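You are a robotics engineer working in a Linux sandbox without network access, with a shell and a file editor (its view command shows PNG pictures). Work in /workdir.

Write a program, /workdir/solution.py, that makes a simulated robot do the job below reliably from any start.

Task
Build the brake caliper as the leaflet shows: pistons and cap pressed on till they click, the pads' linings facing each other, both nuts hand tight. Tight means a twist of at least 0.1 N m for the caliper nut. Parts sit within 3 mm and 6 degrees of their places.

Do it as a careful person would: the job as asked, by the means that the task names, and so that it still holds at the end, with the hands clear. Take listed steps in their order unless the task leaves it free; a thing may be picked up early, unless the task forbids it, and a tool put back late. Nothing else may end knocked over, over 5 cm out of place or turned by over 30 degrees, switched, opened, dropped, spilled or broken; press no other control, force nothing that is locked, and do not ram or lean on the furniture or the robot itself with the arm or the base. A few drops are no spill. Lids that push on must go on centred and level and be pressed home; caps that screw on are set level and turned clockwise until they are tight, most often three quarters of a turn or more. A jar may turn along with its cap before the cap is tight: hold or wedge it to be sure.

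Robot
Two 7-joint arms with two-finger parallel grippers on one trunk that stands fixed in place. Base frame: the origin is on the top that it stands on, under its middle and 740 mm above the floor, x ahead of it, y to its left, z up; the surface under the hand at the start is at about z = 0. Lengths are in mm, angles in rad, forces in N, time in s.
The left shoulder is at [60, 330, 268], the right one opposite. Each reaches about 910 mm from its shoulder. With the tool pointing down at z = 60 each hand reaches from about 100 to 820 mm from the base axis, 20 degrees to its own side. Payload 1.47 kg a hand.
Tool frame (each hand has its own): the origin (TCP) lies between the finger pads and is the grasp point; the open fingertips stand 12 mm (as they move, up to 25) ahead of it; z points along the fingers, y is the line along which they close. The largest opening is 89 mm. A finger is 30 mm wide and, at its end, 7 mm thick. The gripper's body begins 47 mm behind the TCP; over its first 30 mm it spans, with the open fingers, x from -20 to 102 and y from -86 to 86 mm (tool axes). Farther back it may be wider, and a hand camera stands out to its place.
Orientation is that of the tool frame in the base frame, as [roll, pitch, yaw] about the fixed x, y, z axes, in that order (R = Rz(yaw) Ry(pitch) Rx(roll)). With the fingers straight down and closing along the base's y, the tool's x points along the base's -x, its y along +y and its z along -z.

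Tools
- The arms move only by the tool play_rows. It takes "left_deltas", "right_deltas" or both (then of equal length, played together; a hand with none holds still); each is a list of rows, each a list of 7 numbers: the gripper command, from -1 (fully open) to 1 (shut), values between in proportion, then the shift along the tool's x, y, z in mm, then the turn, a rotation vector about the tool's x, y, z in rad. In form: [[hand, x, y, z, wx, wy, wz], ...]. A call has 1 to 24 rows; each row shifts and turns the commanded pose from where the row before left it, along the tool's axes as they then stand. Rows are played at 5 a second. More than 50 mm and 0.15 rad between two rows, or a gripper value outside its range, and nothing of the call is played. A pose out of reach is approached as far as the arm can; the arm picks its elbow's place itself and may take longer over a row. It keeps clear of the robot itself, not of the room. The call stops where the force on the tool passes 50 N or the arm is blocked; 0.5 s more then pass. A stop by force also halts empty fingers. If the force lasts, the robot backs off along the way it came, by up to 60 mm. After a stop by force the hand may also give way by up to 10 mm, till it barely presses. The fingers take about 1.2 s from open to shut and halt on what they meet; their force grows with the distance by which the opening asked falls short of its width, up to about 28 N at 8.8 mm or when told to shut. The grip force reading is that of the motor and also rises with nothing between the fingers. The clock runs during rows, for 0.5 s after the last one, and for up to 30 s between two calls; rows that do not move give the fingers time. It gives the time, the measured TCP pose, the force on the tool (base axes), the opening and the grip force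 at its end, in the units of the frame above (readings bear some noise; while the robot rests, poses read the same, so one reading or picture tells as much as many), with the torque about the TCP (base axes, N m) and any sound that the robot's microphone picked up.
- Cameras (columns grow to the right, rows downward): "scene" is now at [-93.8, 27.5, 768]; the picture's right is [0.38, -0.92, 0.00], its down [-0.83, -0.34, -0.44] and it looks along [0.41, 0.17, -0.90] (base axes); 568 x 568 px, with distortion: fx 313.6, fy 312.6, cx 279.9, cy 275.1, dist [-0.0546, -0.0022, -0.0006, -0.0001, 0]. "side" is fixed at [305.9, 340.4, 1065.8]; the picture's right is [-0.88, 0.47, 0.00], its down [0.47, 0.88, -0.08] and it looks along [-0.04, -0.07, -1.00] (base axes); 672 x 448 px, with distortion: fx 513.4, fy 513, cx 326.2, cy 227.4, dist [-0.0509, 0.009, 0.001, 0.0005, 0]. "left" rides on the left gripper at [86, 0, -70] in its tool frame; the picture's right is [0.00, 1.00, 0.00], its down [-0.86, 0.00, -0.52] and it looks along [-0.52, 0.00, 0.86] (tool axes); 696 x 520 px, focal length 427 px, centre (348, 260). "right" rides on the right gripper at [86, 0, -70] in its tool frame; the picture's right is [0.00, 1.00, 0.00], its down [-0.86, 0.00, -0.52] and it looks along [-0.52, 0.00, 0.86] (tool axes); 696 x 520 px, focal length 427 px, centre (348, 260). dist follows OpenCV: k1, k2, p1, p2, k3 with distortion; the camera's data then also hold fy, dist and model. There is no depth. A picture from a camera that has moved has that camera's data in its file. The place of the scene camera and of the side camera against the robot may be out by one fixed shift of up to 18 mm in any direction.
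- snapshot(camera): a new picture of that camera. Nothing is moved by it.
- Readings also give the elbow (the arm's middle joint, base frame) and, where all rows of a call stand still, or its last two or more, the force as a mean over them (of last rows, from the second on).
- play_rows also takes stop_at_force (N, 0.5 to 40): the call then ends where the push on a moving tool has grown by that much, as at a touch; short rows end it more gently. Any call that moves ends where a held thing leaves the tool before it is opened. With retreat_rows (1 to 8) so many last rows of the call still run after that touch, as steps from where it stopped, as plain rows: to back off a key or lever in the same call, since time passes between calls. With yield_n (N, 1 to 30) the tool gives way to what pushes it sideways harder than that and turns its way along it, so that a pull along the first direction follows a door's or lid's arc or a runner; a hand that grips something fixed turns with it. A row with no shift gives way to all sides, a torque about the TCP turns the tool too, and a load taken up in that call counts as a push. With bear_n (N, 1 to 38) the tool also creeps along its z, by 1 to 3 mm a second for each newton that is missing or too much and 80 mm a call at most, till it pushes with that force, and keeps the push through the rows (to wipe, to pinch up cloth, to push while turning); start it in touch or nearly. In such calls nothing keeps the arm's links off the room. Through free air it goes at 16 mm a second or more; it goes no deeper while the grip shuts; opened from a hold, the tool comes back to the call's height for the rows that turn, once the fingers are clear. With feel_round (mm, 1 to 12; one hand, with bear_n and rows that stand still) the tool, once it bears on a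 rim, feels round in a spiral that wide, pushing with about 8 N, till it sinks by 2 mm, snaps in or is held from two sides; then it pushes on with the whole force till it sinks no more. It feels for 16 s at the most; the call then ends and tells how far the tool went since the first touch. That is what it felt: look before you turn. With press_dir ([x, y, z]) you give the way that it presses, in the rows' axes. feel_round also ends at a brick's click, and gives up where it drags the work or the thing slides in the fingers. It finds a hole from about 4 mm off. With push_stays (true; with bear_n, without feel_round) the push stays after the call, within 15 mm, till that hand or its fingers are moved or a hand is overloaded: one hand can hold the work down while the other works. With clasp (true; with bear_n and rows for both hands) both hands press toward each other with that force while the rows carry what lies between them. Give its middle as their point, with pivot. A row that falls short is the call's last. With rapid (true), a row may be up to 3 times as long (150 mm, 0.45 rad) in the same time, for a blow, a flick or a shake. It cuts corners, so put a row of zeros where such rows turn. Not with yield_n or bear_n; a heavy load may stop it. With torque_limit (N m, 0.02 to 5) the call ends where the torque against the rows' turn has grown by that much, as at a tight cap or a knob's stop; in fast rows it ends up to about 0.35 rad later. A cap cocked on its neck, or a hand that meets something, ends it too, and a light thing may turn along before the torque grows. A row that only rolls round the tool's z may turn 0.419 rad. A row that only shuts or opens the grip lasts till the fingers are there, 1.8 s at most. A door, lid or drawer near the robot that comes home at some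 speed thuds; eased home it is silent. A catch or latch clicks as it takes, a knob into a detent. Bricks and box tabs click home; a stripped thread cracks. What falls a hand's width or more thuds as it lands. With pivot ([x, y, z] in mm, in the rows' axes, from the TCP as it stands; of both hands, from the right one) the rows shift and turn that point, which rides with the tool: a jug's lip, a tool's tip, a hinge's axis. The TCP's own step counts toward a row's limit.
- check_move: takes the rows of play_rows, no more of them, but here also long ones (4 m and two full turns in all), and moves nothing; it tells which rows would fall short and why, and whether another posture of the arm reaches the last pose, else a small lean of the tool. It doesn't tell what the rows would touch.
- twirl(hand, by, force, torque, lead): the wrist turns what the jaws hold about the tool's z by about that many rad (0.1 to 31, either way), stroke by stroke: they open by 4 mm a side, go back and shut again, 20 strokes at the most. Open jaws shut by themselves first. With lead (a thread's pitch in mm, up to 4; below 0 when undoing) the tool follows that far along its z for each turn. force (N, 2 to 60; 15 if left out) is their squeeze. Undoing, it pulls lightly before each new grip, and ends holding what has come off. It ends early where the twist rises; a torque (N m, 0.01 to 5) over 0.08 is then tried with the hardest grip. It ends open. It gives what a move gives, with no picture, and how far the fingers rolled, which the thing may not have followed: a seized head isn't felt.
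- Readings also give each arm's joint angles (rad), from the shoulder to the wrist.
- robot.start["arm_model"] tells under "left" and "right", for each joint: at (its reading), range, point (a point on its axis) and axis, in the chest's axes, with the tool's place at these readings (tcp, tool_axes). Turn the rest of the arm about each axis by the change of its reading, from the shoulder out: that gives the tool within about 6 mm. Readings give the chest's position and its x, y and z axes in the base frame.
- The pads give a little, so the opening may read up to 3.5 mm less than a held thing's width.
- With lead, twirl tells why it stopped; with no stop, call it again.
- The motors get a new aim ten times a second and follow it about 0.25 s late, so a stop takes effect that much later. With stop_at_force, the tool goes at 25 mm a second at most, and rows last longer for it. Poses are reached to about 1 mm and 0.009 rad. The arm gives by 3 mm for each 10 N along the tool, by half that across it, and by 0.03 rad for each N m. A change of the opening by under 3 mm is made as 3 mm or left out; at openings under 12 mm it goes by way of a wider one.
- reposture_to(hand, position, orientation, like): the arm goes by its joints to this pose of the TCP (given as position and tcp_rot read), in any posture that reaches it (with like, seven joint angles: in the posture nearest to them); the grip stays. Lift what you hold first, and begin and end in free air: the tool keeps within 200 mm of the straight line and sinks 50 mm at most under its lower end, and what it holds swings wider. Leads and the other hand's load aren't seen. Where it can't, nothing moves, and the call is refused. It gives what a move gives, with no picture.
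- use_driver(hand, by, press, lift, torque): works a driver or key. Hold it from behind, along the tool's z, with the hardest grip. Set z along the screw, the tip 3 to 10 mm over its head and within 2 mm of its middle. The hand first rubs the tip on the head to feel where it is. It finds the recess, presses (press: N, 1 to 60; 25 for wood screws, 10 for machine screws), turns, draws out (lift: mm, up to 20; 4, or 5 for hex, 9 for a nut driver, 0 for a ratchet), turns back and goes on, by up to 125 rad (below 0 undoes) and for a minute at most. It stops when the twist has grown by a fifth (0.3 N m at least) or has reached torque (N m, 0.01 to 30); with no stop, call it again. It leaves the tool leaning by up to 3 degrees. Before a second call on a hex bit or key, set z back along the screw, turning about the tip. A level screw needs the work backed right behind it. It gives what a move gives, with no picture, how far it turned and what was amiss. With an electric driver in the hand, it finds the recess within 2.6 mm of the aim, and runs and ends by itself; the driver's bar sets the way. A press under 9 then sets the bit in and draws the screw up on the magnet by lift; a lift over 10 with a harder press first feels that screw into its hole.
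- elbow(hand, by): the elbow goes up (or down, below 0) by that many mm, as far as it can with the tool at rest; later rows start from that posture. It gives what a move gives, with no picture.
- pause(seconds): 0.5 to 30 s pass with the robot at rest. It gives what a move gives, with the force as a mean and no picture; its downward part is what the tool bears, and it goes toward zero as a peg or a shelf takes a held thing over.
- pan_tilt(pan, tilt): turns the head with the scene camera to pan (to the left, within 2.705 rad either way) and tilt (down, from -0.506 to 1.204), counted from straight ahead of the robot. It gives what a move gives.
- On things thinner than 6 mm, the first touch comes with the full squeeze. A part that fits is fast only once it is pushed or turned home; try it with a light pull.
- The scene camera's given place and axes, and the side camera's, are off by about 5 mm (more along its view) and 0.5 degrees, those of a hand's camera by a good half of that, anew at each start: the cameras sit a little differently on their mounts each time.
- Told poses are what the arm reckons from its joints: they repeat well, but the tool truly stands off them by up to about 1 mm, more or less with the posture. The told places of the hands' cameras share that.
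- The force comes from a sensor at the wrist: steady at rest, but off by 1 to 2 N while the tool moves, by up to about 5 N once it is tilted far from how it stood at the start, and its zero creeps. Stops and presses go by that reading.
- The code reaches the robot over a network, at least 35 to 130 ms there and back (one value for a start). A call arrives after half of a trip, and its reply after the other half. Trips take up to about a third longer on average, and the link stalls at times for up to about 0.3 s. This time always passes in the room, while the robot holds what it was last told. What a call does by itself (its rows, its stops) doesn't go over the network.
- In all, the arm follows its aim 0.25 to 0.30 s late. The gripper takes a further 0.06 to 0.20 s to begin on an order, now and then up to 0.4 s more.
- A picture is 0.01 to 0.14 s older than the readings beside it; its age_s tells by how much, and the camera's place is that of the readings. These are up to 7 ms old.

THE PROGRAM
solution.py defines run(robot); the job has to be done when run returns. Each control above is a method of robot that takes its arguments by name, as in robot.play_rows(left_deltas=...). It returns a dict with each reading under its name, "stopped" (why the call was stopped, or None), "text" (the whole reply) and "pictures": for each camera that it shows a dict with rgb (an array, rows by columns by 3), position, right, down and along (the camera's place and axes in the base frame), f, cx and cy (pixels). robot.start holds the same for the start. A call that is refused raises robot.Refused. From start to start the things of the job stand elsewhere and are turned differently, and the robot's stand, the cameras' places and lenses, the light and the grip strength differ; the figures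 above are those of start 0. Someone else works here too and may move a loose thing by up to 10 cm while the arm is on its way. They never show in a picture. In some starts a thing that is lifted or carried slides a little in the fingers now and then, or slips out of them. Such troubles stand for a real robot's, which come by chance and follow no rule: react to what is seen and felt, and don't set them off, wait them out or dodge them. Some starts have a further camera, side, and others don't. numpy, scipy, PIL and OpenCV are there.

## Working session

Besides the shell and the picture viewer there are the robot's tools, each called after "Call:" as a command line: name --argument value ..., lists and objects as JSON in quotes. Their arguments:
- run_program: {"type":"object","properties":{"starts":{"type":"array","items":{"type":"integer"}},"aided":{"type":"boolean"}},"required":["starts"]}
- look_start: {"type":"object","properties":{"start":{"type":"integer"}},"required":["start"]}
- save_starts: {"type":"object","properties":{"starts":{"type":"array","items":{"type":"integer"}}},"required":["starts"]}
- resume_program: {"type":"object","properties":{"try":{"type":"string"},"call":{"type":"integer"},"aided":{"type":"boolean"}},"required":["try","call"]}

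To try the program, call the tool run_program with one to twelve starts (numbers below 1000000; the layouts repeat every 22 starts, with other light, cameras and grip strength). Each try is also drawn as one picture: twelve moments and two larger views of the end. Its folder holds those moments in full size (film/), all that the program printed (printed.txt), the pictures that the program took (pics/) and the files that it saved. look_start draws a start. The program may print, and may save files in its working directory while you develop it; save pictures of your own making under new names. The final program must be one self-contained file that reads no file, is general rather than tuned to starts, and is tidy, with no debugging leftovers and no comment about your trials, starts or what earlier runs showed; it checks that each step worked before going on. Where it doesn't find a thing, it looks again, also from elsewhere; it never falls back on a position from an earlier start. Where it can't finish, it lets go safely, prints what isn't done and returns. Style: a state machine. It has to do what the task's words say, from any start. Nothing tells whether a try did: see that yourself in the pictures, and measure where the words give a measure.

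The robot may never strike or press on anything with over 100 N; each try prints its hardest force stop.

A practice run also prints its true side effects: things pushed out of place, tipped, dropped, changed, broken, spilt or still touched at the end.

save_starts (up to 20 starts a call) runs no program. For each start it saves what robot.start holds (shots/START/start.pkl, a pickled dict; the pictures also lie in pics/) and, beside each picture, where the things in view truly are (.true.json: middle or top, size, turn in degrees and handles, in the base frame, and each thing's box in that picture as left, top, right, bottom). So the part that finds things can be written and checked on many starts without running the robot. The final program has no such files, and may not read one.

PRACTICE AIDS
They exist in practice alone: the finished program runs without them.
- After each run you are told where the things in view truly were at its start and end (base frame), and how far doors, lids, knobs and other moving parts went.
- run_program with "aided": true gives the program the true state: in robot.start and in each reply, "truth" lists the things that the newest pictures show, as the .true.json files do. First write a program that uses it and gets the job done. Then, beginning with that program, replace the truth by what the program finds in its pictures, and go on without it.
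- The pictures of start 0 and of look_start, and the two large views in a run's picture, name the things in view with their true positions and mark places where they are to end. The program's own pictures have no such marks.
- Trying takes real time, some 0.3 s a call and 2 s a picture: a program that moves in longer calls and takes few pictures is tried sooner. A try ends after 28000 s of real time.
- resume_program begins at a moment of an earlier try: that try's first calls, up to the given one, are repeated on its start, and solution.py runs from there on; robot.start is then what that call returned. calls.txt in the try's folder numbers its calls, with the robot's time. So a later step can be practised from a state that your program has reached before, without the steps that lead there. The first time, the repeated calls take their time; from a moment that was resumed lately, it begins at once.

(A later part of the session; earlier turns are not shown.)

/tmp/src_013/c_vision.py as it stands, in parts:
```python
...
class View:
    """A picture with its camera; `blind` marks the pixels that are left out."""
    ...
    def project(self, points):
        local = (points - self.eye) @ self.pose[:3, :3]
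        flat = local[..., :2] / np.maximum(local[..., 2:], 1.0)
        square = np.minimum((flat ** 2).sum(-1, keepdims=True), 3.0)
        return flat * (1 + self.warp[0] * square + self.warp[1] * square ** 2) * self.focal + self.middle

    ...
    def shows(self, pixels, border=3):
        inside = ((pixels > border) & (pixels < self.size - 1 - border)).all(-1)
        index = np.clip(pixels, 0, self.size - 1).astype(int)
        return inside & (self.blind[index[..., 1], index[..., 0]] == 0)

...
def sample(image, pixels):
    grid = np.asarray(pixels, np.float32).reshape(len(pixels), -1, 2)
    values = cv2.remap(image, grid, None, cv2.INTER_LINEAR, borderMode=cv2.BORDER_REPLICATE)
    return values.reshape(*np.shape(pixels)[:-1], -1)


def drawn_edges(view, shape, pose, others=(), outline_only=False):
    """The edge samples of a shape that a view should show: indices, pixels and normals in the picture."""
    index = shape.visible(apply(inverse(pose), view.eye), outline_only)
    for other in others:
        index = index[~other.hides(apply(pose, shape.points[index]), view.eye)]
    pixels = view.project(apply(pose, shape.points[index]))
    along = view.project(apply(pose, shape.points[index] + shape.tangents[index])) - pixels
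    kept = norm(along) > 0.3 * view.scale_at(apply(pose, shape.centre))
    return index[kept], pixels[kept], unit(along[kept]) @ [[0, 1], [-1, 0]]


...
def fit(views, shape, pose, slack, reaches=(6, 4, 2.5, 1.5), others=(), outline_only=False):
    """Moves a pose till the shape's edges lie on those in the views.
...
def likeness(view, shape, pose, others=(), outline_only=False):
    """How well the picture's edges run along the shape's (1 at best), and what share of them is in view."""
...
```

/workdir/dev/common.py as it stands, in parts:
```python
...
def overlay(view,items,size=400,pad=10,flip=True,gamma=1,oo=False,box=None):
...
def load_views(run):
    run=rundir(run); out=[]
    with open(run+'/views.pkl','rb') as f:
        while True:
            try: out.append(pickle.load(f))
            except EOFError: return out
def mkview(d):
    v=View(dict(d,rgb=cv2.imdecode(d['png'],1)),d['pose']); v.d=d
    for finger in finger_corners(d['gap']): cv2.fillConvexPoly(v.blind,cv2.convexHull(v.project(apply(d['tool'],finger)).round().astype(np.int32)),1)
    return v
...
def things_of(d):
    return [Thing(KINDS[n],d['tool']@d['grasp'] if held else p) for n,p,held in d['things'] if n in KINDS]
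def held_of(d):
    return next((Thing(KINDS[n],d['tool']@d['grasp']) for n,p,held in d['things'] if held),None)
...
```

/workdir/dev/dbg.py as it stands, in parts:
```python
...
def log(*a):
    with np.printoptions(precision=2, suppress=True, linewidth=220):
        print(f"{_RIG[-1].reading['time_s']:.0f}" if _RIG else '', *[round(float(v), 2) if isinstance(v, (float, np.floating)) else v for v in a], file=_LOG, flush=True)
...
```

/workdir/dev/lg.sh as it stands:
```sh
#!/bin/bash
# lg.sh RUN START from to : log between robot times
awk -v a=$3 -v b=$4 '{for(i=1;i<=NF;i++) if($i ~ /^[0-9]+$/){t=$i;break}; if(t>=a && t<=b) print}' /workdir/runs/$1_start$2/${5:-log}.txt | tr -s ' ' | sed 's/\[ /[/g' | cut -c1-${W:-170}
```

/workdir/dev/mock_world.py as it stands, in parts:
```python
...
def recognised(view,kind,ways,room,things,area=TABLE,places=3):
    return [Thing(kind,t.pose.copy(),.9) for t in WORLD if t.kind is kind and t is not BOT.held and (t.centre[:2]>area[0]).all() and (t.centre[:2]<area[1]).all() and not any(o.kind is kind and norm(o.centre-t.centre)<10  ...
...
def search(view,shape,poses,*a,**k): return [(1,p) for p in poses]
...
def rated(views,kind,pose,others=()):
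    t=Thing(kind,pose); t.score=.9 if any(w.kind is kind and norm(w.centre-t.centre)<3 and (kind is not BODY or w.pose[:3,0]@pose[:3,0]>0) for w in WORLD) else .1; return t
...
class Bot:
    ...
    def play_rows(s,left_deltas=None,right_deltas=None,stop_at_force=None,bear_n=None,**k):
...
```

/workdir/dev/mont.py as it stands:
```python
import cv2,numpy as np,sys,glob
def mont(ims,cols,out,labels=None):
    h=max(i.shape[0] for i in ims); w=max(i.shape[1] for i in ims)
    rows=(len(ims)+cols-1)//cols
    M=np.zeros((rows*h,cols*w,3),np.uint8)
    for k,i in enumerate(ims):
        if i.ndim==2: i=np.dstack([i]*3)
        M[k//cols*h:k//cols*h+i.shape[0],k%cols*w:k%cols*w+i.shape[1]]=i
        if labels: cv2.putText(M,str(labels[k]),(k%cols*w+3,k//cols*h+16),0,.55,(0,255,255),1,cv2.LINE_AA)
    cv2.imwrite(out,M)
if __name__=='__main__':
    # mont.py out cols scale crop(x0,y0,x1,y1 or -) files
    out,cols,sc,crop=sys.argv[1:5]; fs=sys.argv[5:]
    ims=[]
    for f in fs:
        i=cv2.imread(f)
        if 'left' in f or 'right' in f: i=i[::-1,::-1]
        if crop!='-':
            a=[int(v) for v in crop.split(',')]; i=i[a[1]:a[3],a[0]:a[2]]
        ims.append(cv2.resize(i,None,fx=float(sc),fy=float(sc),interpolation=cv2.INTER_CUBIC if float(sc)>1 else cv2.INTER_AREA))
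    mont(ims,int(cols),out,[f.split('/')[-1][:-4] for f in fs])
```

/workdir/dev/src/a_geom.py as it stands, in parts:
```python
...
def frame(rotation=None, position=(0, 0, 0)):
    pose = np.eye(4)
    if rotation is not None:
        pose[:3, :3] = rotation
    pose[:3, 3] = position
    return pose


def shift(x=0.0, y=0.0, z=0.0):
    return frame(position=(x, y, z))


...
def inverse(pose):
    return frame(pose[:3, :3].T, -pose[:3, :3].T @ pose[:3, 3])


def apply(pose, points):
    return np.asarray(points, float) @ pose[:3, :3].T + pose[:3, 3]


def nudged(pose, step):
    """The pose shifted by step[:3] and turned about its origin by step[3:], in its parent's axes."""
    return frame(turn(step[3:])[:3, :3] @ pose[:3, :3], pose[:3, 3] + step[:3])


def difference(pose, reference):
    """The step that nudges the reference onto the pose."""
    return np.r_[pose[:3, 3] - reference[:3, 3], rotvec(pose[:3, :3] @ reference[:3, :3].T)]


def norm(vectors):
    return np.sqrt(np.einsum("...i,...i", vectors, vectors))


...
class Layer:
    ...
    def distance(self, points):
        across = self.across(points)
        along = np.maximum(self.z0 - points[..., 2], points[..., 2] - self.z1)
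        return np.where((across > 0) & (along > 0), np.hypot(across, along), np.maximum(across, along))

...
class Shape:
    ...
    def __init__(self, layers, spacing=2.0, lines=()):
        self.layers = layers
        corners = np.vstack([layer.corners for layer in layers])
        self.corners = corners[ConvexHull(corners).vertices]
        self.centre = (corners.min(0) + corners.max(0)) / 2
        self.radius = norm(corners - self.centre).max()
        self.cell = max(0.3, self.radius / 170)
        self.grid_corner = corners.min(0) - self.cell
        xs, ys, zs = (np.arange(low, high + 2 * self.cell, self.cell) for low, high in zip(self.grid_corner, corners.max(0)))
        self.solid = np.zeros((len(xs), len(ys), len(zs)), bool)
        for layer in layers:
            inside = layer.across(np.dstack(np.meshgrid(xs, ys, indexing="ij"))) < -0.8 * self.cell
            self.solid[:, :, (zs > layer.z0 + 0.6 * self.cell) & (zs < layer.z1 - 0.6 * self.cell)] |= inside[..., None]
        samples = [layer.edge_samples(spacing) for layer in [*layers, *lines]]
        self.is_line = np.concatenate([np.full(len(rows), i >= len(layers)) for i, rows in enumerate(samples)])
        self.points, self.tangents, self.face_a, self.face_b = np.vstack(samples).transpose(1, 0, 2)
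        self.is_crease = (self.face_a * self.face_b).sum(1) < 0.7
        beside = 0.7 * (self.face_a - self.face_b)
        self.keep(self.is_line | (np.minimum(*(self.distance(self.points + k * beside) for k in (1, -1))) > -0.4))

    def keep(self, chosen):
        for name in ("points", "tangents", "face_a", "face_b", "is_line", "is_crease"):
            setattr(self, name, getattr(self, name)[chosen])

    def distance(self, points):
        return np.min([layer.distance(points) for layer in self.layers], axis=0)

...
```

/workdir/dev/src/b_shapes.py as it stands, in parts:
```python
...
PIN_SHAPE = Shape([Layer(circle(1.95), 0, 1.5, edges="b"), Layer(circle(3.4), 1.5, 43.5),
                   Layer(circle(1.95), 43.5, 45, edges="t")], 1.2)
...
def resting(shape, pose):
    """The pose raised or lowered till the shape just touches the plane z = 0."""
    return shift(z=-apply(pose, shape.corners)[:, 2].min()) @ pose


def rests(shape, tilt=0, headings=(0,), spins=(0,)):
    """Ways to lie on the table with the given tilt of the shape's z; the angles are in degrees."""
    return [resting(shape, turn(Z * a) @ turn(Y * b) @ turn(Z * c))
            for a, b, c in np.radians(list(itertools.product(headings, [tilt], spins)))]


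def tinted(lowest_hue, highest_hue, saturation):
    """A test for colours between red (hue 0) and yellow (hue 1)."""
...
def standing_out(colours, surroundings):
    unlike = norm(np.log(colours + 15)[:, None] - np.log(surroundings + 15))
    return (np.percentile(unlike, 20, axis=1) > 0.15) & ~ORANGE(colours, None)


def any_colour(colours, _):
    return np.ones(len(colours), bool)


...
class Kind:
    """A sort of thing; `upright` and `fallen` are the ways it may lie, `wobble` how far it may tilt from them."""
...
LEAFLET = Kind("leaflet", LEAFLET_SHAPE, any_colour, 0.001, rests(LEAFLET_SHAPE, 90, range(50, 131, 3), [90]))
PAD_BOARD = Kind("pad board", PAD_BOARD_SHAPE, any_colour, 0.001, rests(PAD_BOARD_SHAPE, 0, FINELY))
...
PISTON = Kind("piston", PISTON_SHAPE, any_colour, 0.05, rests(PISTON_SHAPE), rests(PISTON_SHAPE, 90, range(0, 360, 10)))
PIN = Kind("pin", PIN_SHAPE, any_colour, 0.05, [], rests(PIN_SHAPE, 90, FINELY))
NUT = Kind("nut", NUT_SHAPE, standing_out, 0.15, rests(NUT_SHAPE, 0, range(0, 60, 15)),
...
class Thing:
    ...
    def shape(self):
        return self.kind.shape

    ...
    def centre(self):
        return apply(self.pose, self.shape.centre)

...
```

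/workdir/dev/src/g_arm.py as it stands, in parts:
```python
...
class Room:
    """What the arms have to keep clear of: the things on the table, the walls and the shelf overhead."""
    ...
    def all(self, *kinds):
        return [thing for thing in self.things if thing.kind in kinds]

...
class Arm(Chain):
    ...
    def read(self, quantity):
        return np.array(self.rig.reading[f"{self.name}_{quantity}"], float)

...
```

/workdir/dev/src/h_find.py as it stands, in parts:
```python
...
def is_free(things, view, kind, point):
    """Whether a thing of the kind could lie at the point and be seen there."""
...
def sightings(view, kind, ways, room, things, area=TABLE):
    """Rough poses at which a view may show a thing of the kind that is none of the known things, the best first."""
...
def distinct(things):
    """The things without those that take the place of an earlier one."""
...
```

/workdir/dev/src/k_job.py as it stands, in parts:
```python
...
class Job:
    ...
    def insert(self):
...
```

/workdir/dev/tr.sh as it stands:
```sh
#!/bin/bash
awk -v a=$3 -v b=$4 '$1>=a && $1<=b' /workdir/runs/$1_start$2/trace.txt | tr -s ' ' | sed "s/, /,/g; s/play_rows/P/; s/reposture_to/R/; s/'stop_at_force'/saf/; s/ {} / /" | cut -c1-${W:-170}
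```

View /workdir/v/a.png

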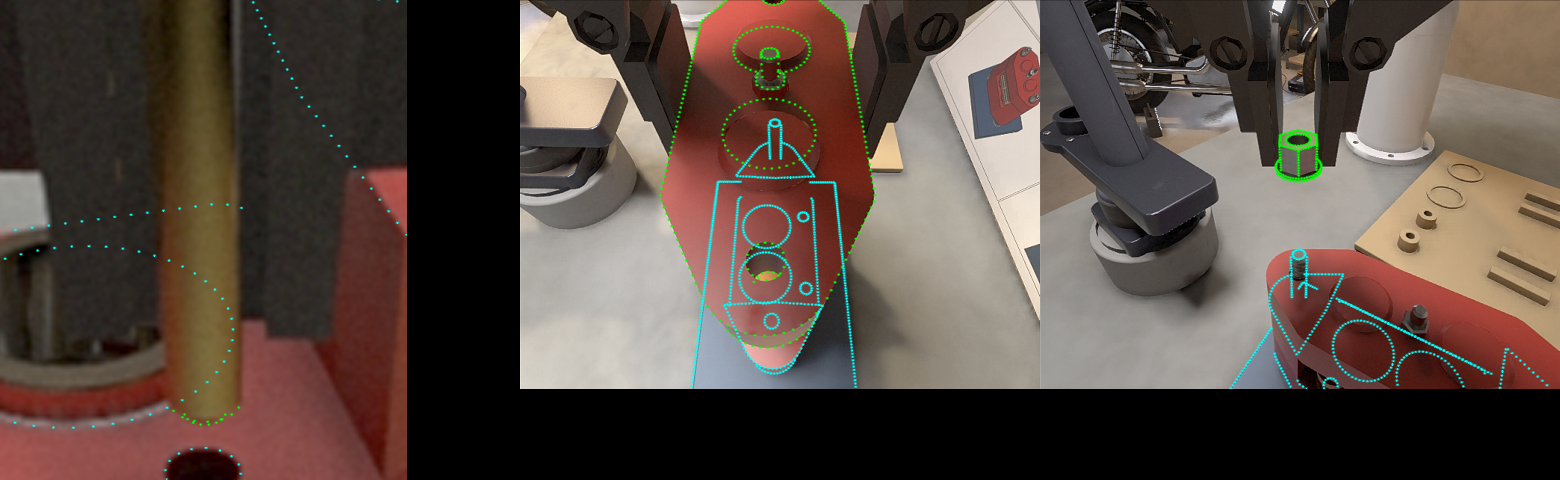

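```bash
cd /workdir && dev/tr.sh 021 231 347 430 | grep TOUCH | sed -E 's/.*\} \[([^]]*)\] F.*/\1/' | tr '\n' ' '; echo; grep -h "^[0-9]* 347.2" runs/021_start231/calls.txt; for s in 232 228 237; do echo "-- $s"; grep -E "SLID|slipped|== pick.*half" runs/021_start$s/log.txt | tr -s ' '| cut -c1-120; done; echo "-- 241/231"; grep -h -B2 SLID runs/021_start241/log.txt | tr -s ' '| cut -c1-130;  grep -h SLID runs/021_start231/log.txt | tr -s ' '; W=150 dev/tr.sh 021 232 462 486 | tail -9; echo; grep -h -B4 "missed" runs/021_start221/log.txt | tr -s ' '| cut -c1-130
```

```text
266.7,234.5,104.4 266.9,234.5,104.4 266.6,234.1,104.3 266.8,234.0,104.3 267.6,232.2,104.8 267.6,232.2,104.8 268.0,234.6,104.4 268.2,234.5,104.3 268.0,234.9,104.3 268.2,234.9,104.3 265.2,235.2,103.7 265.2,235.1,103.6 265.9,234.9,104.3 266.1,234.8,104.3 265.7,233.1,104.3 265.7,233.1,104.3 268.0,231.3,104.6 268.2,231.2,104.6 269.0,232.2,104.4 269.0,232.2,104.4 270.0,235.4,105.3 269.8,235.1,105.4 268.3,237.2,105.4 268.6,237.1,105.4 265.0,236.9,105.2 265.0,236.8,105.2 264.4,235.7,105.3 264.5,235.7,105.3 263.9,233.3,104.1 264.1,233.5,103.9 265.4,231.2,105.3 265.4,231.2,105.3 
190 347.2 s play_rows
-- 232
v52 480 == pick uter half cpu0 right [ 0. 0. 25.91] lean 8.42 gap 55.7 27.0 q6 1.03 
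708 grasp [ 0.28 -0.03 7.56 0.26 0.02 0.05] 0.7 SLID
v74 746 == pick uter half cpu0 left [ 0. 0. 25.91] lean 0.17 gap 55.2 26.9 q6 0.61 
v76 v77 786 grasp [-0.09 0.02 3.64 -0.16 -0.34 0.14] 0.64 SLID
v97 1045 == pick uter half cpu0 left [ 0. 0. 25.91] lean 0.15 gap 55.2 27.5 q6 0.63 
v99 v100 1084 grasp [-0.56 0.02 4.95 0.01 -0.06 0.17] 0.67 SLID
v106 v107 1169 grasp [-0.06 0.02 4.26 -0.04 0.03 0.01] 0.65 SLID
v108 1173 grasp [-3.17 -0.03 5.9 0.1 -0.38 0.03] 0.64 SLID
1217 !! set_down Setback('the outer half slipped out of the fingers')
-- 228
v52 474 == pick uter half cpu0 left [ 0.29 -0.57 32.88] lean 5.41 gap 55.2 27.6 q6 1.11 
v54 v55 509 grasp [ 0.2 0.09 6.72 -0.19 -0.31 0.45] 0.64 SLID
-- 237
424 grasp [-2.54 0.02 2.08 -0.7 -0.1 0.75] 0.67 SLID
v52 478 == pick uter half cpu1 right [ 0.02 -1.51 32.75] lean 12.3 gap 55.2 27.5 q6 0.74 
481 grasp [ 2.53 0.22 3.1 0.89 0.06 -0.34] 0.43 SLID
576 grasp [-2.9 0.41 2.88 0.92 -1.42 0.65] 0.62 SLID
652 !! insert Setback('the outer half slipped out of the fingers')
v77 758 == pick uter half cpu1 right [-0.07 3.3 32.09] lean 28.12 gap 55.2 27.4 q6 1.0 
v92 992 !! survey Setback('the outer half slipped out of the fingers')
v101 1084 == pick uter half cpu1 left [ 0. -0. 25.91] lean 8.17 gap 55.2 27.5 q6 1.08 
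-- 241/231
485 == inspect pin cpu3 [174.94 349.91 32.84] tilt 1.49 score 0.92
v39 510 == pick pin cpu8 left [24. -0. 52.72] lean 20.83 gap 6.7 27.9 q6 1.85 
515 grasp [ 0.05 -0.09 1.04 -0.17 0.09 0.26] 0.76 SLID
116 grasp [-2.06 -0.02 5.28 0.01 -2.71 -0.01] 0.8 SLID
v34 v35 464 grasp [ 1.71 -0. -0.01 0.02 20.32 -0.04] 0.81 SLID
667 grasp [-3.91 0.01 3.75 0.01 -0.07 -0.03] 0.7 SLID
471.7 R right [288.6,-364.0,91.9] F [0.0,0.2,0.2] M [-0.03,-0.02,0.0] gap 71.9 0.1 
472.8 pause right {'seconds': 0.5} [288.6,-364.2,92.3] F [-0.1,0.1,0.1] M [-0.02,-0.02,0.0] gap 71.9 0.1 
474.2 P right [288.5,-364.6,67.2] F [-0.2,0.0,0.3] M [-0.02,-0.04,0.0] gap 71.9 0.1 
476.6 P right {saf: 5} [288.7,-364.6,42.7] F [-0.2,0.0,0.3] M [-0.01,-0.04,0.0] gap 71.9 0.0 
478.0 P right [288.6,-364.5,42.7] F [0.0,-0.2,0.3] M [-0.04,-0.04,-0.04] gap 55.7 26.7 
479.8 P right [288.7,-365.1,92.8] F [0.0,0.1,-3.9] M [-0.04,-0.03,0.0] gap 55.7 27.0 
481.5 R right [303.9,-244.4,159.2] F [-0.2,-0.1,-3.9] M [0.01,-0.05,0.0] gap 55.7 27.1 
483.0 R right [191.0,-86.5,197.4] F [0.0,-0.1,-3.8] M [0.0,-0.02,0.0] gap 55.7 27.3 
484.1 pause right {'seconds': 0.5} [191.4,-86.8,197.4] F [0.1,-0.1,-3.7] M [0.01,0.0,0.0] gap 55.7 26.7 

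589 == check uter half cpu3
589 TRUE body [212.0, 222.0] -178.0 ([-1.0, 0.0, 102.0], 0)
v57 v58 599 pinned nut [-0.12 -0.06 0.04] tilt 0.19 0.86
599 == inspect nut cpu3 [224.21 -62.17 15.09] tilt 0.0 score 0.86
v59 614 !! pick Setback('the fingers missed the nut')
```

```bash
cd /workdir && W=150 dev/tr.sh 021 221 609 618; grep -h -A3 "== recover nut" runs/021_start221/log.txt | grep -o "nut\[[^]]*\]" | tr '\n' ' '; grep -h "== inspect nut" runs/021_start221/log.txt | cut -c1-80; grep -h -E "== (pick|inspect) uter" runs/021_start237/log.txt runs/021_start228/log.txt | tr -s ' ' | cut -c1-110 | head -9
cat dev/src/a_geom.py > solution.py; cat >> solution.py <<'E'

def run(robot):
    R=[robot.start]
    def pose(): return frame(Rotation.from_euler('xyz',R[0]['left_tcp_rot']).as_matrix(),R[0]['left_position'])
    def play(rows,**k): R[0]=robot.play_rows(left_deltas=np.array(rows,float).tolist(),**k); return R[0]
    home=pose()[:3,3].copy()
    def go(p,n=2,**k): d=pose()[:3,:3].T@(p-pose()[:3,3])/n; return play([[1,*d,0,0,0]]*n,**k)
    def st(): return f"{(pose()[:3,3]-home).round(1).tolist()}F{np.round(R[0]['left_force']).astype(int).tolist()}".replace(' ','')
    down=(pose()[:3,:3].T@-Z).tolist()
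    for off in ((0,0),(1.5,0),(0,1.5)):
      for name,k in (('bear',dict(bear_n=8)),('yield',dict(bear_n=8,yield_n=1)),('feel',dict(bear_n=8,feel_round=4))):
        go(home+[*off,0]); go(home+[*off,-10],8,stop_at_force=4); a=st(); t=R[0]['time_s']
        try: r=play([[1,0,0,0,0,0,0]]*10,press_dir=down,**k)
        except robot.Refused as e: print('refused',e); r=R[0]
        print(off,name,a,'->',st(),round(r['time_s']-t),(r['stopped'] or '')[:150])
        go(np.r_[pose()[:2,3],home[2]],4)
E
```

```text
610.2 P right [223.9,-62.7,61.1] F [0.2,0.4,0.9] M [-0.06,0.02,0.01] gap 29.1 0.1 
612.6 P right {saf: 5} [224.7,-62.6,36.1] F [0.0,0.0,0.6] M [-0.01,0.0,0.01] gap 29.1 0.0 
614.0 P right [224.6,-62.6,36.0] F [-0.1,0.4,0.7] M [-0.06,-0.02,0.01] gap 0.0 20.2 
615.0 P right [224.6,-62.6,35.9] F [0.1,0.1,0.8] M [-0.02,0.01,0.0] gap 6.1 0.1 
617.0 P right [224.6,-62.3,86.1] F [0.0,0.1,0.7] M [-0.02,0.0,0.0] gap 6.1 0.1 
nut[287, -62, 15] nut[164, 2, 15] 599 == inspect nut cpu3 [224.21 -62.17  15.09] tilt 0.0 score 0.86
698 == inspect nut cpu2 [285.77 -62.28  15.36] tilt 0.0 score 0.8
997 == inspect nut cpu4 [163.75   2.11  14.99] tilt 0.0 score 0.83
462 == inspect uter half cpu4 [ 336.8 -257.18 32.73] tilt 12.48 score 0.73
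v52 478 == pick uter half cpu1 right [ 0.02 -1.51 32.75] lean 12.3 gap 55.2 27.5 q6 0.74 
734 == inspect uter half cpu3 [302.38 -32.46 28.06] tilt 28.1 score 0.59
v77 758 == pick uter half cpu1 right [-0.07 3.3 32.09] lean 28.12 gap 55.2 27.4 q6 1.0 
1068 == inspect uter half cpu4 [303.29 -64.91 25.34] tilt 8.36 score 0.71
v101 1084 == pick uter half cpu1 left [ 0. -0. 25.91] lean 8.17 gap 55.2 27.5 q6 1.08 
459 == inspect uter half cpu4 [ 215.26 -249.91 29.52] tilt 5.22 score 0.66
v52 474 == pick uter half cpu0 left [ 0.29 -0.57 32.88] lean 5.41 gap 55.2 27.6 q6 1.11 
```

Call:
resume_program --try "021_start231" --call 190

```text
start 231: the program ran to its end; ended at 425 s after 36 calls; force stops 0; side effects: bc pin is still touched; picture: runs/022_start231/film.png
truly, at the start (base frame, mm): caliper body middle [240.0, 203.0, 60.0], turned -73.0 degrees; pad pin middle [175.0, 390.0, 32.0], turned -90.0 degrees; brake pad middle [271.0, 490.0, 23.0], turned -90.0 degrees; pad pin middle [175.0, 350.0, 32.0], turned -90.0 degrees; brake pad middle [271.0, 380.0, 23.0], turned 90.0 degrees; outer caliper half middle [227.0, 39.0, 34.0], turned -16.0 degrees; brake piston middle [175.0, 510.0, 20.0], turned -90.0 degrees; caliper nut middle [144.0, -119.0, 10.0], turned 141.0 degrees; brake piston middle [175.0, 447.0, 20.0], turned -90.0 degrees; caliper nut middle [125.0, -61.0, 6.0], turned -99.0 degrees; bleed nipple cap middle [235.0, -58.0, 16.0], turned -135.0 degrees; orange t-shirt middle [467.0, -48.0, 44.0], its own corners (two of the hem, then the upper outer ends) [[373.0, -56.0, 4.0], [477.0, -29.0, 2.0], [386.0, -177.0, 12.0], [398.0, 12.0, 1.0]], the middle of its top edge [577.0, -80.0, 5.0], 12% lying open; brake caliper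 leaflet middle [460.0, 278.0, 133.0], turned -84.0 degrees; caliper parts board middle [225.0, -15.0, 9.0], turned -90.0 degrees; brake pad board middle [225.0, 435.0, 12.0], turned -90.0 degrees
truly, at the end (base frame, mm): caliper body middle [240.0, 203.0, 60.0], turned -73.0 degrees; pad pin middle [267.0, 184.0, 61.0], turned 148.0 degrees; brake pad middle [271.0, 490.0, 23.0], turned -90.0 degrees; pad pin middle [251.0, 234.0, 85.0], turned -74.0 degrees; brake pad middle [271.0, 380.0, 23.0], turned 90.0 degrees; outer caliper half middle [227.0, 39.0, 34.0], turned -16.0 degrees; brake piston middle [229.0, 219.0, 49.0], turned 155.0 degrees; caliper nut middle [144.0, -119.0, 10.0], turned 141.0 degrees; brake piston middle [239.0, 183.0, 49.0], turned 152.0 degrees; caliper nut middle [125.0, -61.0, 6.0], turned -99.0 degrees; bleed nipple cap middle [235.0, -58.0, 16.0], turned -135.0 degrees; brake caliper leaflet middle [460.0, 278.0, 133.0], turned -84.0 degrees; brake pad board middle [225.0, 434.0, 12.0], turned -90.0 degrees; caliper parts board middle [225.0, -15.0, 9.0], turned -90.0 degrees; orange t-shirt middle [467.0, -48.0, 44.0], its own corners (two of the hem, then the upper outer ends) [[373.0, -56.0, 4.0], [477.0, -29.0, 2.0], [386.0, -177.0, 12.0], [398.0, 12.0, 1.0]], the middle of its top edge [577.0, -80.0, 5.0], 12% lying open
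(0, 0) bear [-0.8,-0.2,-6.5]F[0,0,0] -> [-0.2,-0.4,-6.3]F[-2,1,6] 3 
(0, 0) yield [0.0,0.0,-6.4]F[0,0,0] -> [0.3,0.3,-6.5]F[0,0,7] 3 
(0, 0) feel [0.5,0.1,-6.6]F[0,1,0] -> [-2.4,-0.2,-24.7]F[0,1,1] 6 stopped in row 10 (left hand): it sank and bears again, or is held from two sides; the commanded pose is now the measured one
(1.5, 0) bear [1.9,0.4,-6.7]F[0,1,0] -> [2.3,0.6,-6.5]F[-3,1,10] 3 
(1.5, 0) yield [1.9,-0.1,-6.8]F[0,1,1] -> [2.3,-0.2,-7.0]F[1,2,7] 3 
(1.5, 0) feel [1.3,-0.6,-6.9]F[0,0,0] -> [-2.3,-0.1,-25.0]F[1,1,1] 6 stopped in row 10 (left hand): it sank and bears again, or is held from two sides; the commanded pose is now the measured one
(0, 1.5) bear [0.4,1.6,-5.9]F[0,1,0] -> [0.7,1.3,-6.0]F[0,2,6] 3 
(0, 1.5) yield [0.0,1.6,-6.0]F[0,1,0] -> [0.2,1.4,-6.1]F[1,1,7] 3 
(0, 1.5) feel [-0.1,1.1,-6.0]F[0,1,0] -> [-2.2,-0.4,-24.2]F[0,1,1] 7 stopped in row 10 (left hand): it sank and bears again, or is held from two sides; the commanded pose is now the measured one
```

```bash
cd /workdir
grep -h "== survey" runs/021_start232/log.txt | sed -E 's/.* ([0-9]+) == survey.*(eaflet\[[^]]*\][0-9.]*).*(r body\[[^]]*\][0-9.]*).*/\1 \2 \3/' | tr '\n' ' '; echo; grep -h -E "!! (set_down|survey|insert)" runs/021_start232/log.txt | tail -2
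python3 - <<'E'
import re,glob
for d in sorted(glob.glob('/workdir/runs/021_*')):
    T=[(float(l.split()[0]),'TOUCH' in l) for l in open(d+'/trace.txt')]; t0=0; o=[]
    for l in open(d+'/log.txt'):
        m=re.search(r'(\d+) == (\w+) (.*?) cpu',l)
        if m:
            t=int(m[1])
            if m[2]=='insert': o.append(f"{m[3][-4:]}{sum(b for a,b in T if t0<a<=t)}")
            t0=t
    print(d[-3:],*o)
E
dev/lg.sh 021 231 655 1100 | grep -v -E "body|recover" | sed -E 's/eaflet.*(pin\[[^]]*\][0-9.]*) .*/\1/' | cut -c1-110 | head -24
```

```text
46 eaflet[501, -11, 132]0.68 r body[191, -88, 60]0.93 514 eaflet[501, -10, 132]0.68 r body[193, -88, 60]0.93 654 eaflet[501, -11, 132]0.68 r body[192, -87, 60]0.93 789 eaflet[500, -10, 132]0.69 r body[191, -87, 60]0.93 871 eaflet[501, -11, 132]0.68 r body[191, -88, 60]0.93 958 eaflet[501, -11, 132]0.68 r body[192, -88, 60]0.93 1088 eaflet[501, -11, 132]0.69 r body[191, -88, 60]0.93 1173 eaflet[501, -10, 132]0.68 r body[191, -88, 60]0.93 
1131 !! insert Setback('the body is not where it was')
1217 !! set_down Setback('the outer half slipped out of the fingers')
221 ston0 ston0 pin3 pin1 g up1 down1 half1 nut1 nut1 cap3
228 ston0 ston0 pin1 pin1 g up1 down1
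231 ston0 ston0 pin3
232 ston1 ston0 pin1 pin1 g up1 down1
237 ston2 ston0 pin1 pin1 g up1 down1 half1
238 ston1 ston0 pin1 pin0 g up1 down1 half2
239 ston0 ston0 pin0 pin1 g up1 down1 half1 nut1 nut1 cap5
241 ston0 ston12 pin1 pin1 g up1 down1 half1 nut1 nut1 cap1
667 grasp [-3.91 0.01 3.75 0.01 -0.07 -0.03] 0.7 SLID
v50 671 grasp [0.02 -0.01 -0.06 -0.02 -0.19 0.07] 0.63 
678 grasp [-0. 0.02 0.05 0.03 0.28 -0.08] 0.71 
v52 684 release [0.06 -0.21 -1.43 -0.3 -0.02 0.14] F [0.2 0.4 -0.3]
687 == set_down pin cpu3
v53 v54 701 pinned pin [-30.32 3.2 -20.9 ] tilt 91.79 0.26
701 !! inspect Setback('the pin is not where it was')
v61 v62 797 pinned pin [-2.45 9.6 1.08] tilt 126.34 0.44
797 !! inspect Setback('the pin is not where it was')
v69 v70 885 pinned pin [-13.65 31.11 2.62] tilt 166.26 0.43
885 !! inspect Setback('the pin is not where it was')
v77 v78 990 pinned pin [4.87 2.75 2.22] tilt 2.32 0.39
990 !! inspect Setback('the pin is not where it was')
v85 v86 1072 pinned pin [-0.06 2.4 -8.27] tilt 1.55 0.7
1072 == inspect pin cpu2 [241.23 -87.62 4.11] tilt 89.55 score 0.7
1072 !! pick Setback('no way to take the pin')
1085 == finish pin cpu0
```

```bash
cd /workdir && W=190 dev/tr.sh 021 232 1205 1219 | sed 's/ M \[.*gap/ gap/'; cat > /tmp/t1.py <<'E'
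import sys; sys.path.insert(0,'/workdir/dev')
from common import *
V=load_views((21,231)); ims=[]
for i in (53,54,56,57,58,64,65,66,72,73,74,80,81,82,85):
    v=mkview(V[i]); c=v.project(np.array([354,89,4.]) if i<85 else np.array([241,-88,4.]))
    if v.shows(c[None])[0]:
        ims.append(overlay(v,[(PIN_SHAPE,shift(0,0,-900))],size=200,box=(c[0]-50,c[1]-50,c[0]+50,c[1]+50))); print(i,end=' ')
mont(ims,6,'v/a.png')
E
python3 /tmp/t1.py
```

```text
1206.2 R left [213.9,-69.9,178.7] F [0.6,0.2,-4.2] gap 55.2 27.4 
1207.2 pause right {'seconds': 0.5} [358.2,-315.0,359.8] F [-0.3,0.2,0.2] gap 88.9 0.0 
1209.8 R left [214.6,-101.6,178.7] F [0.7,0.2,-4.2] gap 55.2 28.1 
1210.9 pause right {'seconds': 0.5} [358.2,-315.0,359.8] F [-0.4,0.2,0.1] gap 88.9 0.1 
1216.7 R left [352.1,-15.1,201.8] F [0.4,0.6,-0.2] gap 31.7 1.4 stopped (left hand): the held thing left the tool {'heard': 'thud'}
1218.9 P left [351.9,-16.1,202.0] F [0.5,0.2,-0.4] gap 38.1 0.1 
53 54 56 58 66 74 80 82 85 
```

View /workdir/v/a.png

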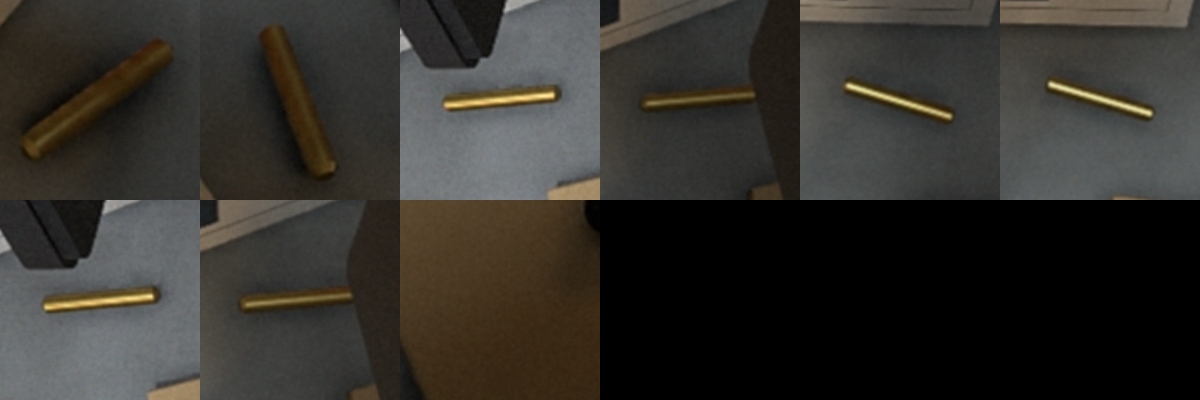

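```bash
cd /workdir && cat > /tmp/t1.py <<'E'
import sys; sys.path.insert(0,'/workdir/dev')
from common import *
np.set_printoptions(precision=2,suppress=True,linewidth=200)
V=load_views((21,231))
room=Room()
for i in (53,56,66):
    v=mkview(V[i]); room.things=[t for t in things_of(V[61]) if t.kind is not PIN]
    r=recognised(v,PIN,PIN.fallen,room,[],np.array([[340,75],[370,105]]),1); t=r[0]
    print(i,t.centre,round(t.score,2),is_free(room.things,v,PIN,t.centre),[round(float(x.distance(t.centre))) for x in room.things if x.kind is LEAFLET])
    seen=[]
    for p in sightings(v,PIN,PIN.fallen,room,room.things):
        c=apply(p,PIN_SHAPE.centre)
        if all(norm(c-s)>20 for s in seen): seen.append(c)
    print('  ',[s[:2].astype(int).tolist() for s in seen[:8]])
# colours
for st in (241,221,232,238,231,228,239,237):
    V=load_views((21,st)); o=[]
    for d in V[6:45]:
        v=None
        for t in things_of(d):
            if t.kind is PIN and t.centre[2]<40 and len(o)<3 and not held_of(d):
                v=v or mkview(d); px=v.project(apply(t.pose,[(0,0,z) for z in range(22,42,2)]))
                if v.shows(px).all() and norm(v.eye-t.centre)<230:
                    b=[x for x in things_of(d) if x.kind is PAD_BOARD][0]
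                    f=lambda c:((c[1]-c[2])/(c[0]-c[2]),(c[0]-c[2])/c[0])
                    o.append(np.r_[f(np.median(sample(v.smooth,px),0)),f(sample(v.smooth,v.project(apply(b.pose,[(65,-30,9)])))[0])])
    print(st,*o)
E
python3 /tmp/t1.py
```

```text
53 [383.27  99.74   3.6 ] 0.3 True [27]
   [[396, 26], [389, -32], [354, 88], [377, -9], [349, 206], [487, -33], [412, -24], [405, 100]]
56 [336.8  119.44   3.56] 0.32 True [71]
   [[260, -27], [405, -167], [232, -88], [269, -46], [336, 76], [337, 104], [293, -24], [336, -39]]
66 [377.64 109.84   3.18] 0.33 True [31]
   [[281, 103], [393, 136], [370, 78], [160, 383], [291, 76], [181, 299], [290, -101], [353, 88]]
241 [0.74 0.1  0.6  0.41] [0.57 0.72 0.6  0.4 ] [0.59 0.78 0.6  0.4 ]
221 [0.74 0.57 0.52 0.54] [0.55 0.83 0.54 0.6 ] [0.57 0.9  0.54 0.6 ]
232 [0.58 0.82 0.55 0.45] [0.57 0.84 0.55 0.45] [0.57 0.83 0.54 0.46]
238 [0.61 0.81 0.55 0.44] [0.58 0.8  0.55 0.45] [0.58 0.76 0.55 0.45]
231 [0.63 0.7  0.58 0.41] [0.6  0.79 0.58 0.41] [0.63 0.71 0.58 0.43]
228 [0.59 0.82 0.55 0.49] [0.58 0.88 0.55 0.49] [0.56 0.67 0.55 0.49]
239 [0.56 0.85 0.53 0.48] [0.61 0.82 0.52 0.47] [0.58 0.85 0.52 0.47]
237 [0.65 0.76 0.61 0.43] [0.65 0.78 0.61 0.43] [0.64 0.81 0.62 0.43]
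```

```bash
cd /workdir && python3 - <<'E'
p='dev/src/b_shapes.py'; s=open(p).read()
s=s.replace('''    """The pose raised or lowered till the shape just touches the plane z = 0."""
    return shift(z=-apply(pose, shape.corners)[:, 2].min()) @ pose''','''    """The pose shifted till the shape stands on the plane z = 0 with its centre over the origin."""
    return shift(*-apply(pose, shape.centre)[:2], -apply(pose, shape.corners)[:, 2].min()) @ pose''')
open(p,'w').write(s)
E
cat > /tmp/t1.py <<'E'
import sys; sys.path.insert(0,'/workdir/dev')
from common import *
np.set_printoptions(precision=2,suppress=True,linewidth=200)
V=load_views((21,231))
room=Room(); ims=[]
for i in (53,56,66):
    v=mkview(V[i]); room.things=[t for t in things_of(V[61]) if t.kind is not PIN]
    r=recognised(v,PIN,PIN.fallen,room,[],np.array([[350,85],[358,93]]),1); t=r[0]
    print(i,t.centre,round(t.score,2)); ims.append(overlay(v,[(t.shape,t.pose)],size=300,gamma=.6))
    print('  ',[(t.centre[:2].astype(int).tolist(),round(t.score,2)) for t in distinct(recognised(v,PIN,PIN.fallen,room,room.things,places=8))])
mont(ims,3,'v/a.png')
E
python3 /tmp/t1.py
```

```text
53 [354.58  88.45   3.36] 0.62
   [([354, 88], 0.61), ([383, -35], 0.57), ([394, 28], 0.51), ([439, -2], 0.46), ([403, 82], 0.39), ([404, -11], 0.24)]
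56 [354.08  87.93   3.48] 0.64
   [([259, -26], 0.83), ([405, -167], 0.76), ([231, -86], 0.67), ([354, 87], 0.62), ([377, -10], 0.41), ([337, -36], 0.36)]
66 [352.41  89.34   3.31] 0.62
   [([178, 305], 0.75), ([353, 89], 0.64), ([164, -85], 0.59), ([283, 103], 0.58), ([288, 69], 0.4), ([392, 135], 0.39), ([393, 213], 0.36)]
```

View /workdir/v/a.png

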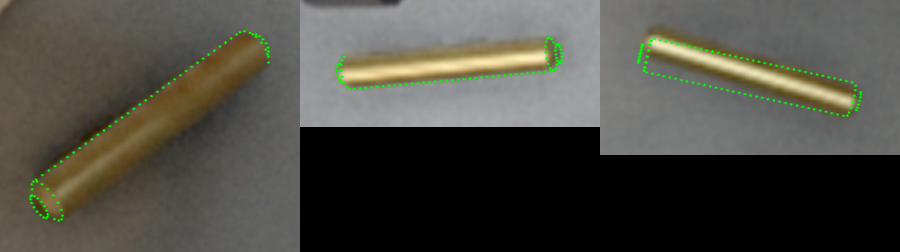

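```bash
cd /workdir && python3 - <<'E'
p='dev/src/a_geom.py'; s=open(p).read()
s=s.replace('''        self.keep(self.is_line | (np.minimum(*(self.distance(self.points + k * beside) for k in (1, -1))) > -0.4))''','''        protrudes = np.minimum(*(self.distance(self.points + k * beside) for k in (1, -1))) > -0.5
        self.keep(self.is_line | ~self.is_crease | protrudes)''')
open(p,'w').write(s)
p='dev/src/b_shapes.py'; s=open(p).read()
s=s.replace('''def any_colour''','''def brass(colours, surroundings):
    return standing_out(colours, surroundings) & tinted(0.4, 1.0, 0.3)(colours, None)


def any_colour''').replace('PIN = Kind("pin", PIN_SHAPE, any_colour, 0.05, [], rests','PIN = Kind("pin", PIN_SHAPE, brass, 0.05, rests(PIN_SHAPE), rests')
open(p,'w').write(s)
p='dev/src/c_vision.py'; s=open(p).read()
s=s.replace('norm(along) > 0.3 *','norm(along) > 0.12 *')
open(p,'w').write(s)
E
sed -i '/^mont/d' /tmp/t1.py; cat >> /tmp/t1.py <<'E'
for st in (241,221,232,238,231,228,239,237):
    V=load_views((21,st)); vs=[mkview(d) for d in V[:4]]; T=things_of(V[5]); b=[t for t in T if t.kind is PAD_BOARD]
    print(st,[round(rated(vs,PIN,t.pose,b).score,2) for t in T if t.kind is PIN],end=' ')
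    for i,d in enumerate(V):
        h=held_of(d)
        if h and not held_of(V[i-1]):
            v=View(dict(d,rgb=cv2.imdecode(d['png'],1)),inverse(d['tool'])@d['pose']); g=d['grasp']
            S=[nudged(g,np.array([x,0,z,0,0,0.])) for x in np.arange(-6,7,1.5) for z in np.arange(-8,9,1.)]; S.sort(key=lambda p:-likeness(v,h.shape,p)[0])
            F=[fit([v],h.shape,p,[1,.15,2,.01,.05,.02]) for p in S[:5]]; f=max(F,key=lambda p:likeness(v,h.shape,p)[0]); dd=difference(f,g)
            if norm(dd[:3])>1.2: print(f'| {h.kind.name[-4:]} v{i} {likeness(v,h.shape,g)[0]:.2f}>{likeness(v,h.shape,f)[0]:.2f} {dd[0]:.1f},{dd[2]:.1f},{np.degrees(dd[4]):.0f}',end=' ')
    print()
E
python3 /tmp/t1.py
```

```text
53 [354.58  88.44   3.36] 0.61
   [([354, 88], 0.6), ([296, -61], 0.43), ([383, -35], 0.23), ([394, 28], 0.21), ([438, -2], 0.18), ([404, -11], 0.09)]
56 [354.09  87.92   3.48] 0.64
   [([233, -87], 0.46), ([259, -26], 0.33), ([406, -170], 0.3), ([397, -60], 0.23), ([375, 101], 0.21), ([336, 77], 0.17), ([337, -86], 0.16)]
66 [353.57  89.37   3.42] 0.64
   [([353, 89], 0.64), ([164, -85], 0.33), ([175, 309], 0.26), ([163, 375], 0.21), ([281, 103], 0.17), ([391, 135], 0.14)]
241 [0.7, 0.69] | ston v9 0.89>0.92 -1.1,0.8,-1 | ston v25 0.80>0.87 -2.4,2.1,-1 | pin v33 0.71>0.73 1.0,-1.1,-1 | pin v40 0.76>0.75 -1.5,3.3,3 | nut v68 0.78>0.79 -0.9,0.9,-0 | nut v76 0.67>0.69 -3.8,3.3,-2 | cap v84 0.71>0.79 -5.9,4.9,-1 
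221 [0.63, 0.74] | ston v9 0.90>0.92 -1.4,1.1,-1 | ston v17 0.81>0.85 -1.0,0.9,-1 | pin v25 0.68>0.71 1.0,-1.5,-1 | nut v69 0.65>0.70 -6.3,5.5,-4 | nut v77 0.80>0.79 -1.6,1.5,-1 | cap v85 0.61>0.73 -5.8,5.4,-1 
232 [0.72, 0.66] | ston v17 0.92>0.92 -1.2,0.9,-1 | pin v32 0.80>0.81 -1.2,1.6,1 
238 [0.71, 0.71] | ston v9 0.75>0.84 -1.3,1.3,-1 | ston v25 0.91>0.91 -1.2,0.9,-1 | pin v39 0.84>0.85 -1.0,1.6,1 | pin v45 0.68>0.70 -0.8,1.2,1 | pin v51 0.80>0.80 -1.1,1.6,1 | pin v55 0.76>0.77 -1.0,1.5,1 | pin v62 0.81>0.82 -0.7,1.5,1 | nut v97 0.81>0.83 -3.6,3.9,-2 | nut v101 0.79>0.81 -3.0,3.3,-1 | nut v105 0.79>0.81 -1.3,1.4,-1 | nut v109 0.80>0.83 -2.9,3.2,-1 | nut v113 0.80>0.82 -1.4,1.5,-1 
231 [0.68, 0.69] | ston v9 0.80>0.80 -1.6,1.5,-1 | ston v17 0.85>0.85 -1.5,1.1,-1 | pin v25 0.76>0.79 -1.6,3.4,3 | pin v32 0.42>0.58 3.8,-5.9,-1 | pin v42 0.61>0.64 1.4,-1.0,0 
228 [0.84, 0.71] | ston v9 0.64>0.75 -2.9,2.9,0 | ston v17 0.90>0.91 -1.6,1.2,-1 | pin v25 0.70>0.72 -2.6,3.6,1 | pin v32 0.76>0.77 -2.5,3.2,1 
239 [0.63, 0.57] | ston v9 0.82>0.88 -2.5,2.2,-1 | ston v17 0.88>0.92 -1.4,1.0,-1 | pin v25 0.78>0.79 1.2,-1.9,-1 | pin v32 0.85>0.85 -1.5,1.9,1 | nut v60 0.71>0.77 -3.9,3.3,-2 | cap v76 0.67>0.74 -4.2,3.9,-0 
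237 [0.58, 0.45] | ston v9 0.90>0.91 -1.1,0.9,-1 | ston v17 0.90>0.90 -1.3,1.0,-1 | pin v25 0.81>0.81 -1.9,3.5,2 | half v53 0.43>0.49 -4.9,3.4,-1 | half v61 0.45>0.65 -2.7,2.8,-1 | half v78 0.15>0.31 6.5,-6.7,2 | half v86 0.28>0.30 -4.8,3.5,-1 | half v92 0.18>0.31 5.3,1.3,1 | nut v111 0.58>0.63 -5.9,5.3,-3 
```

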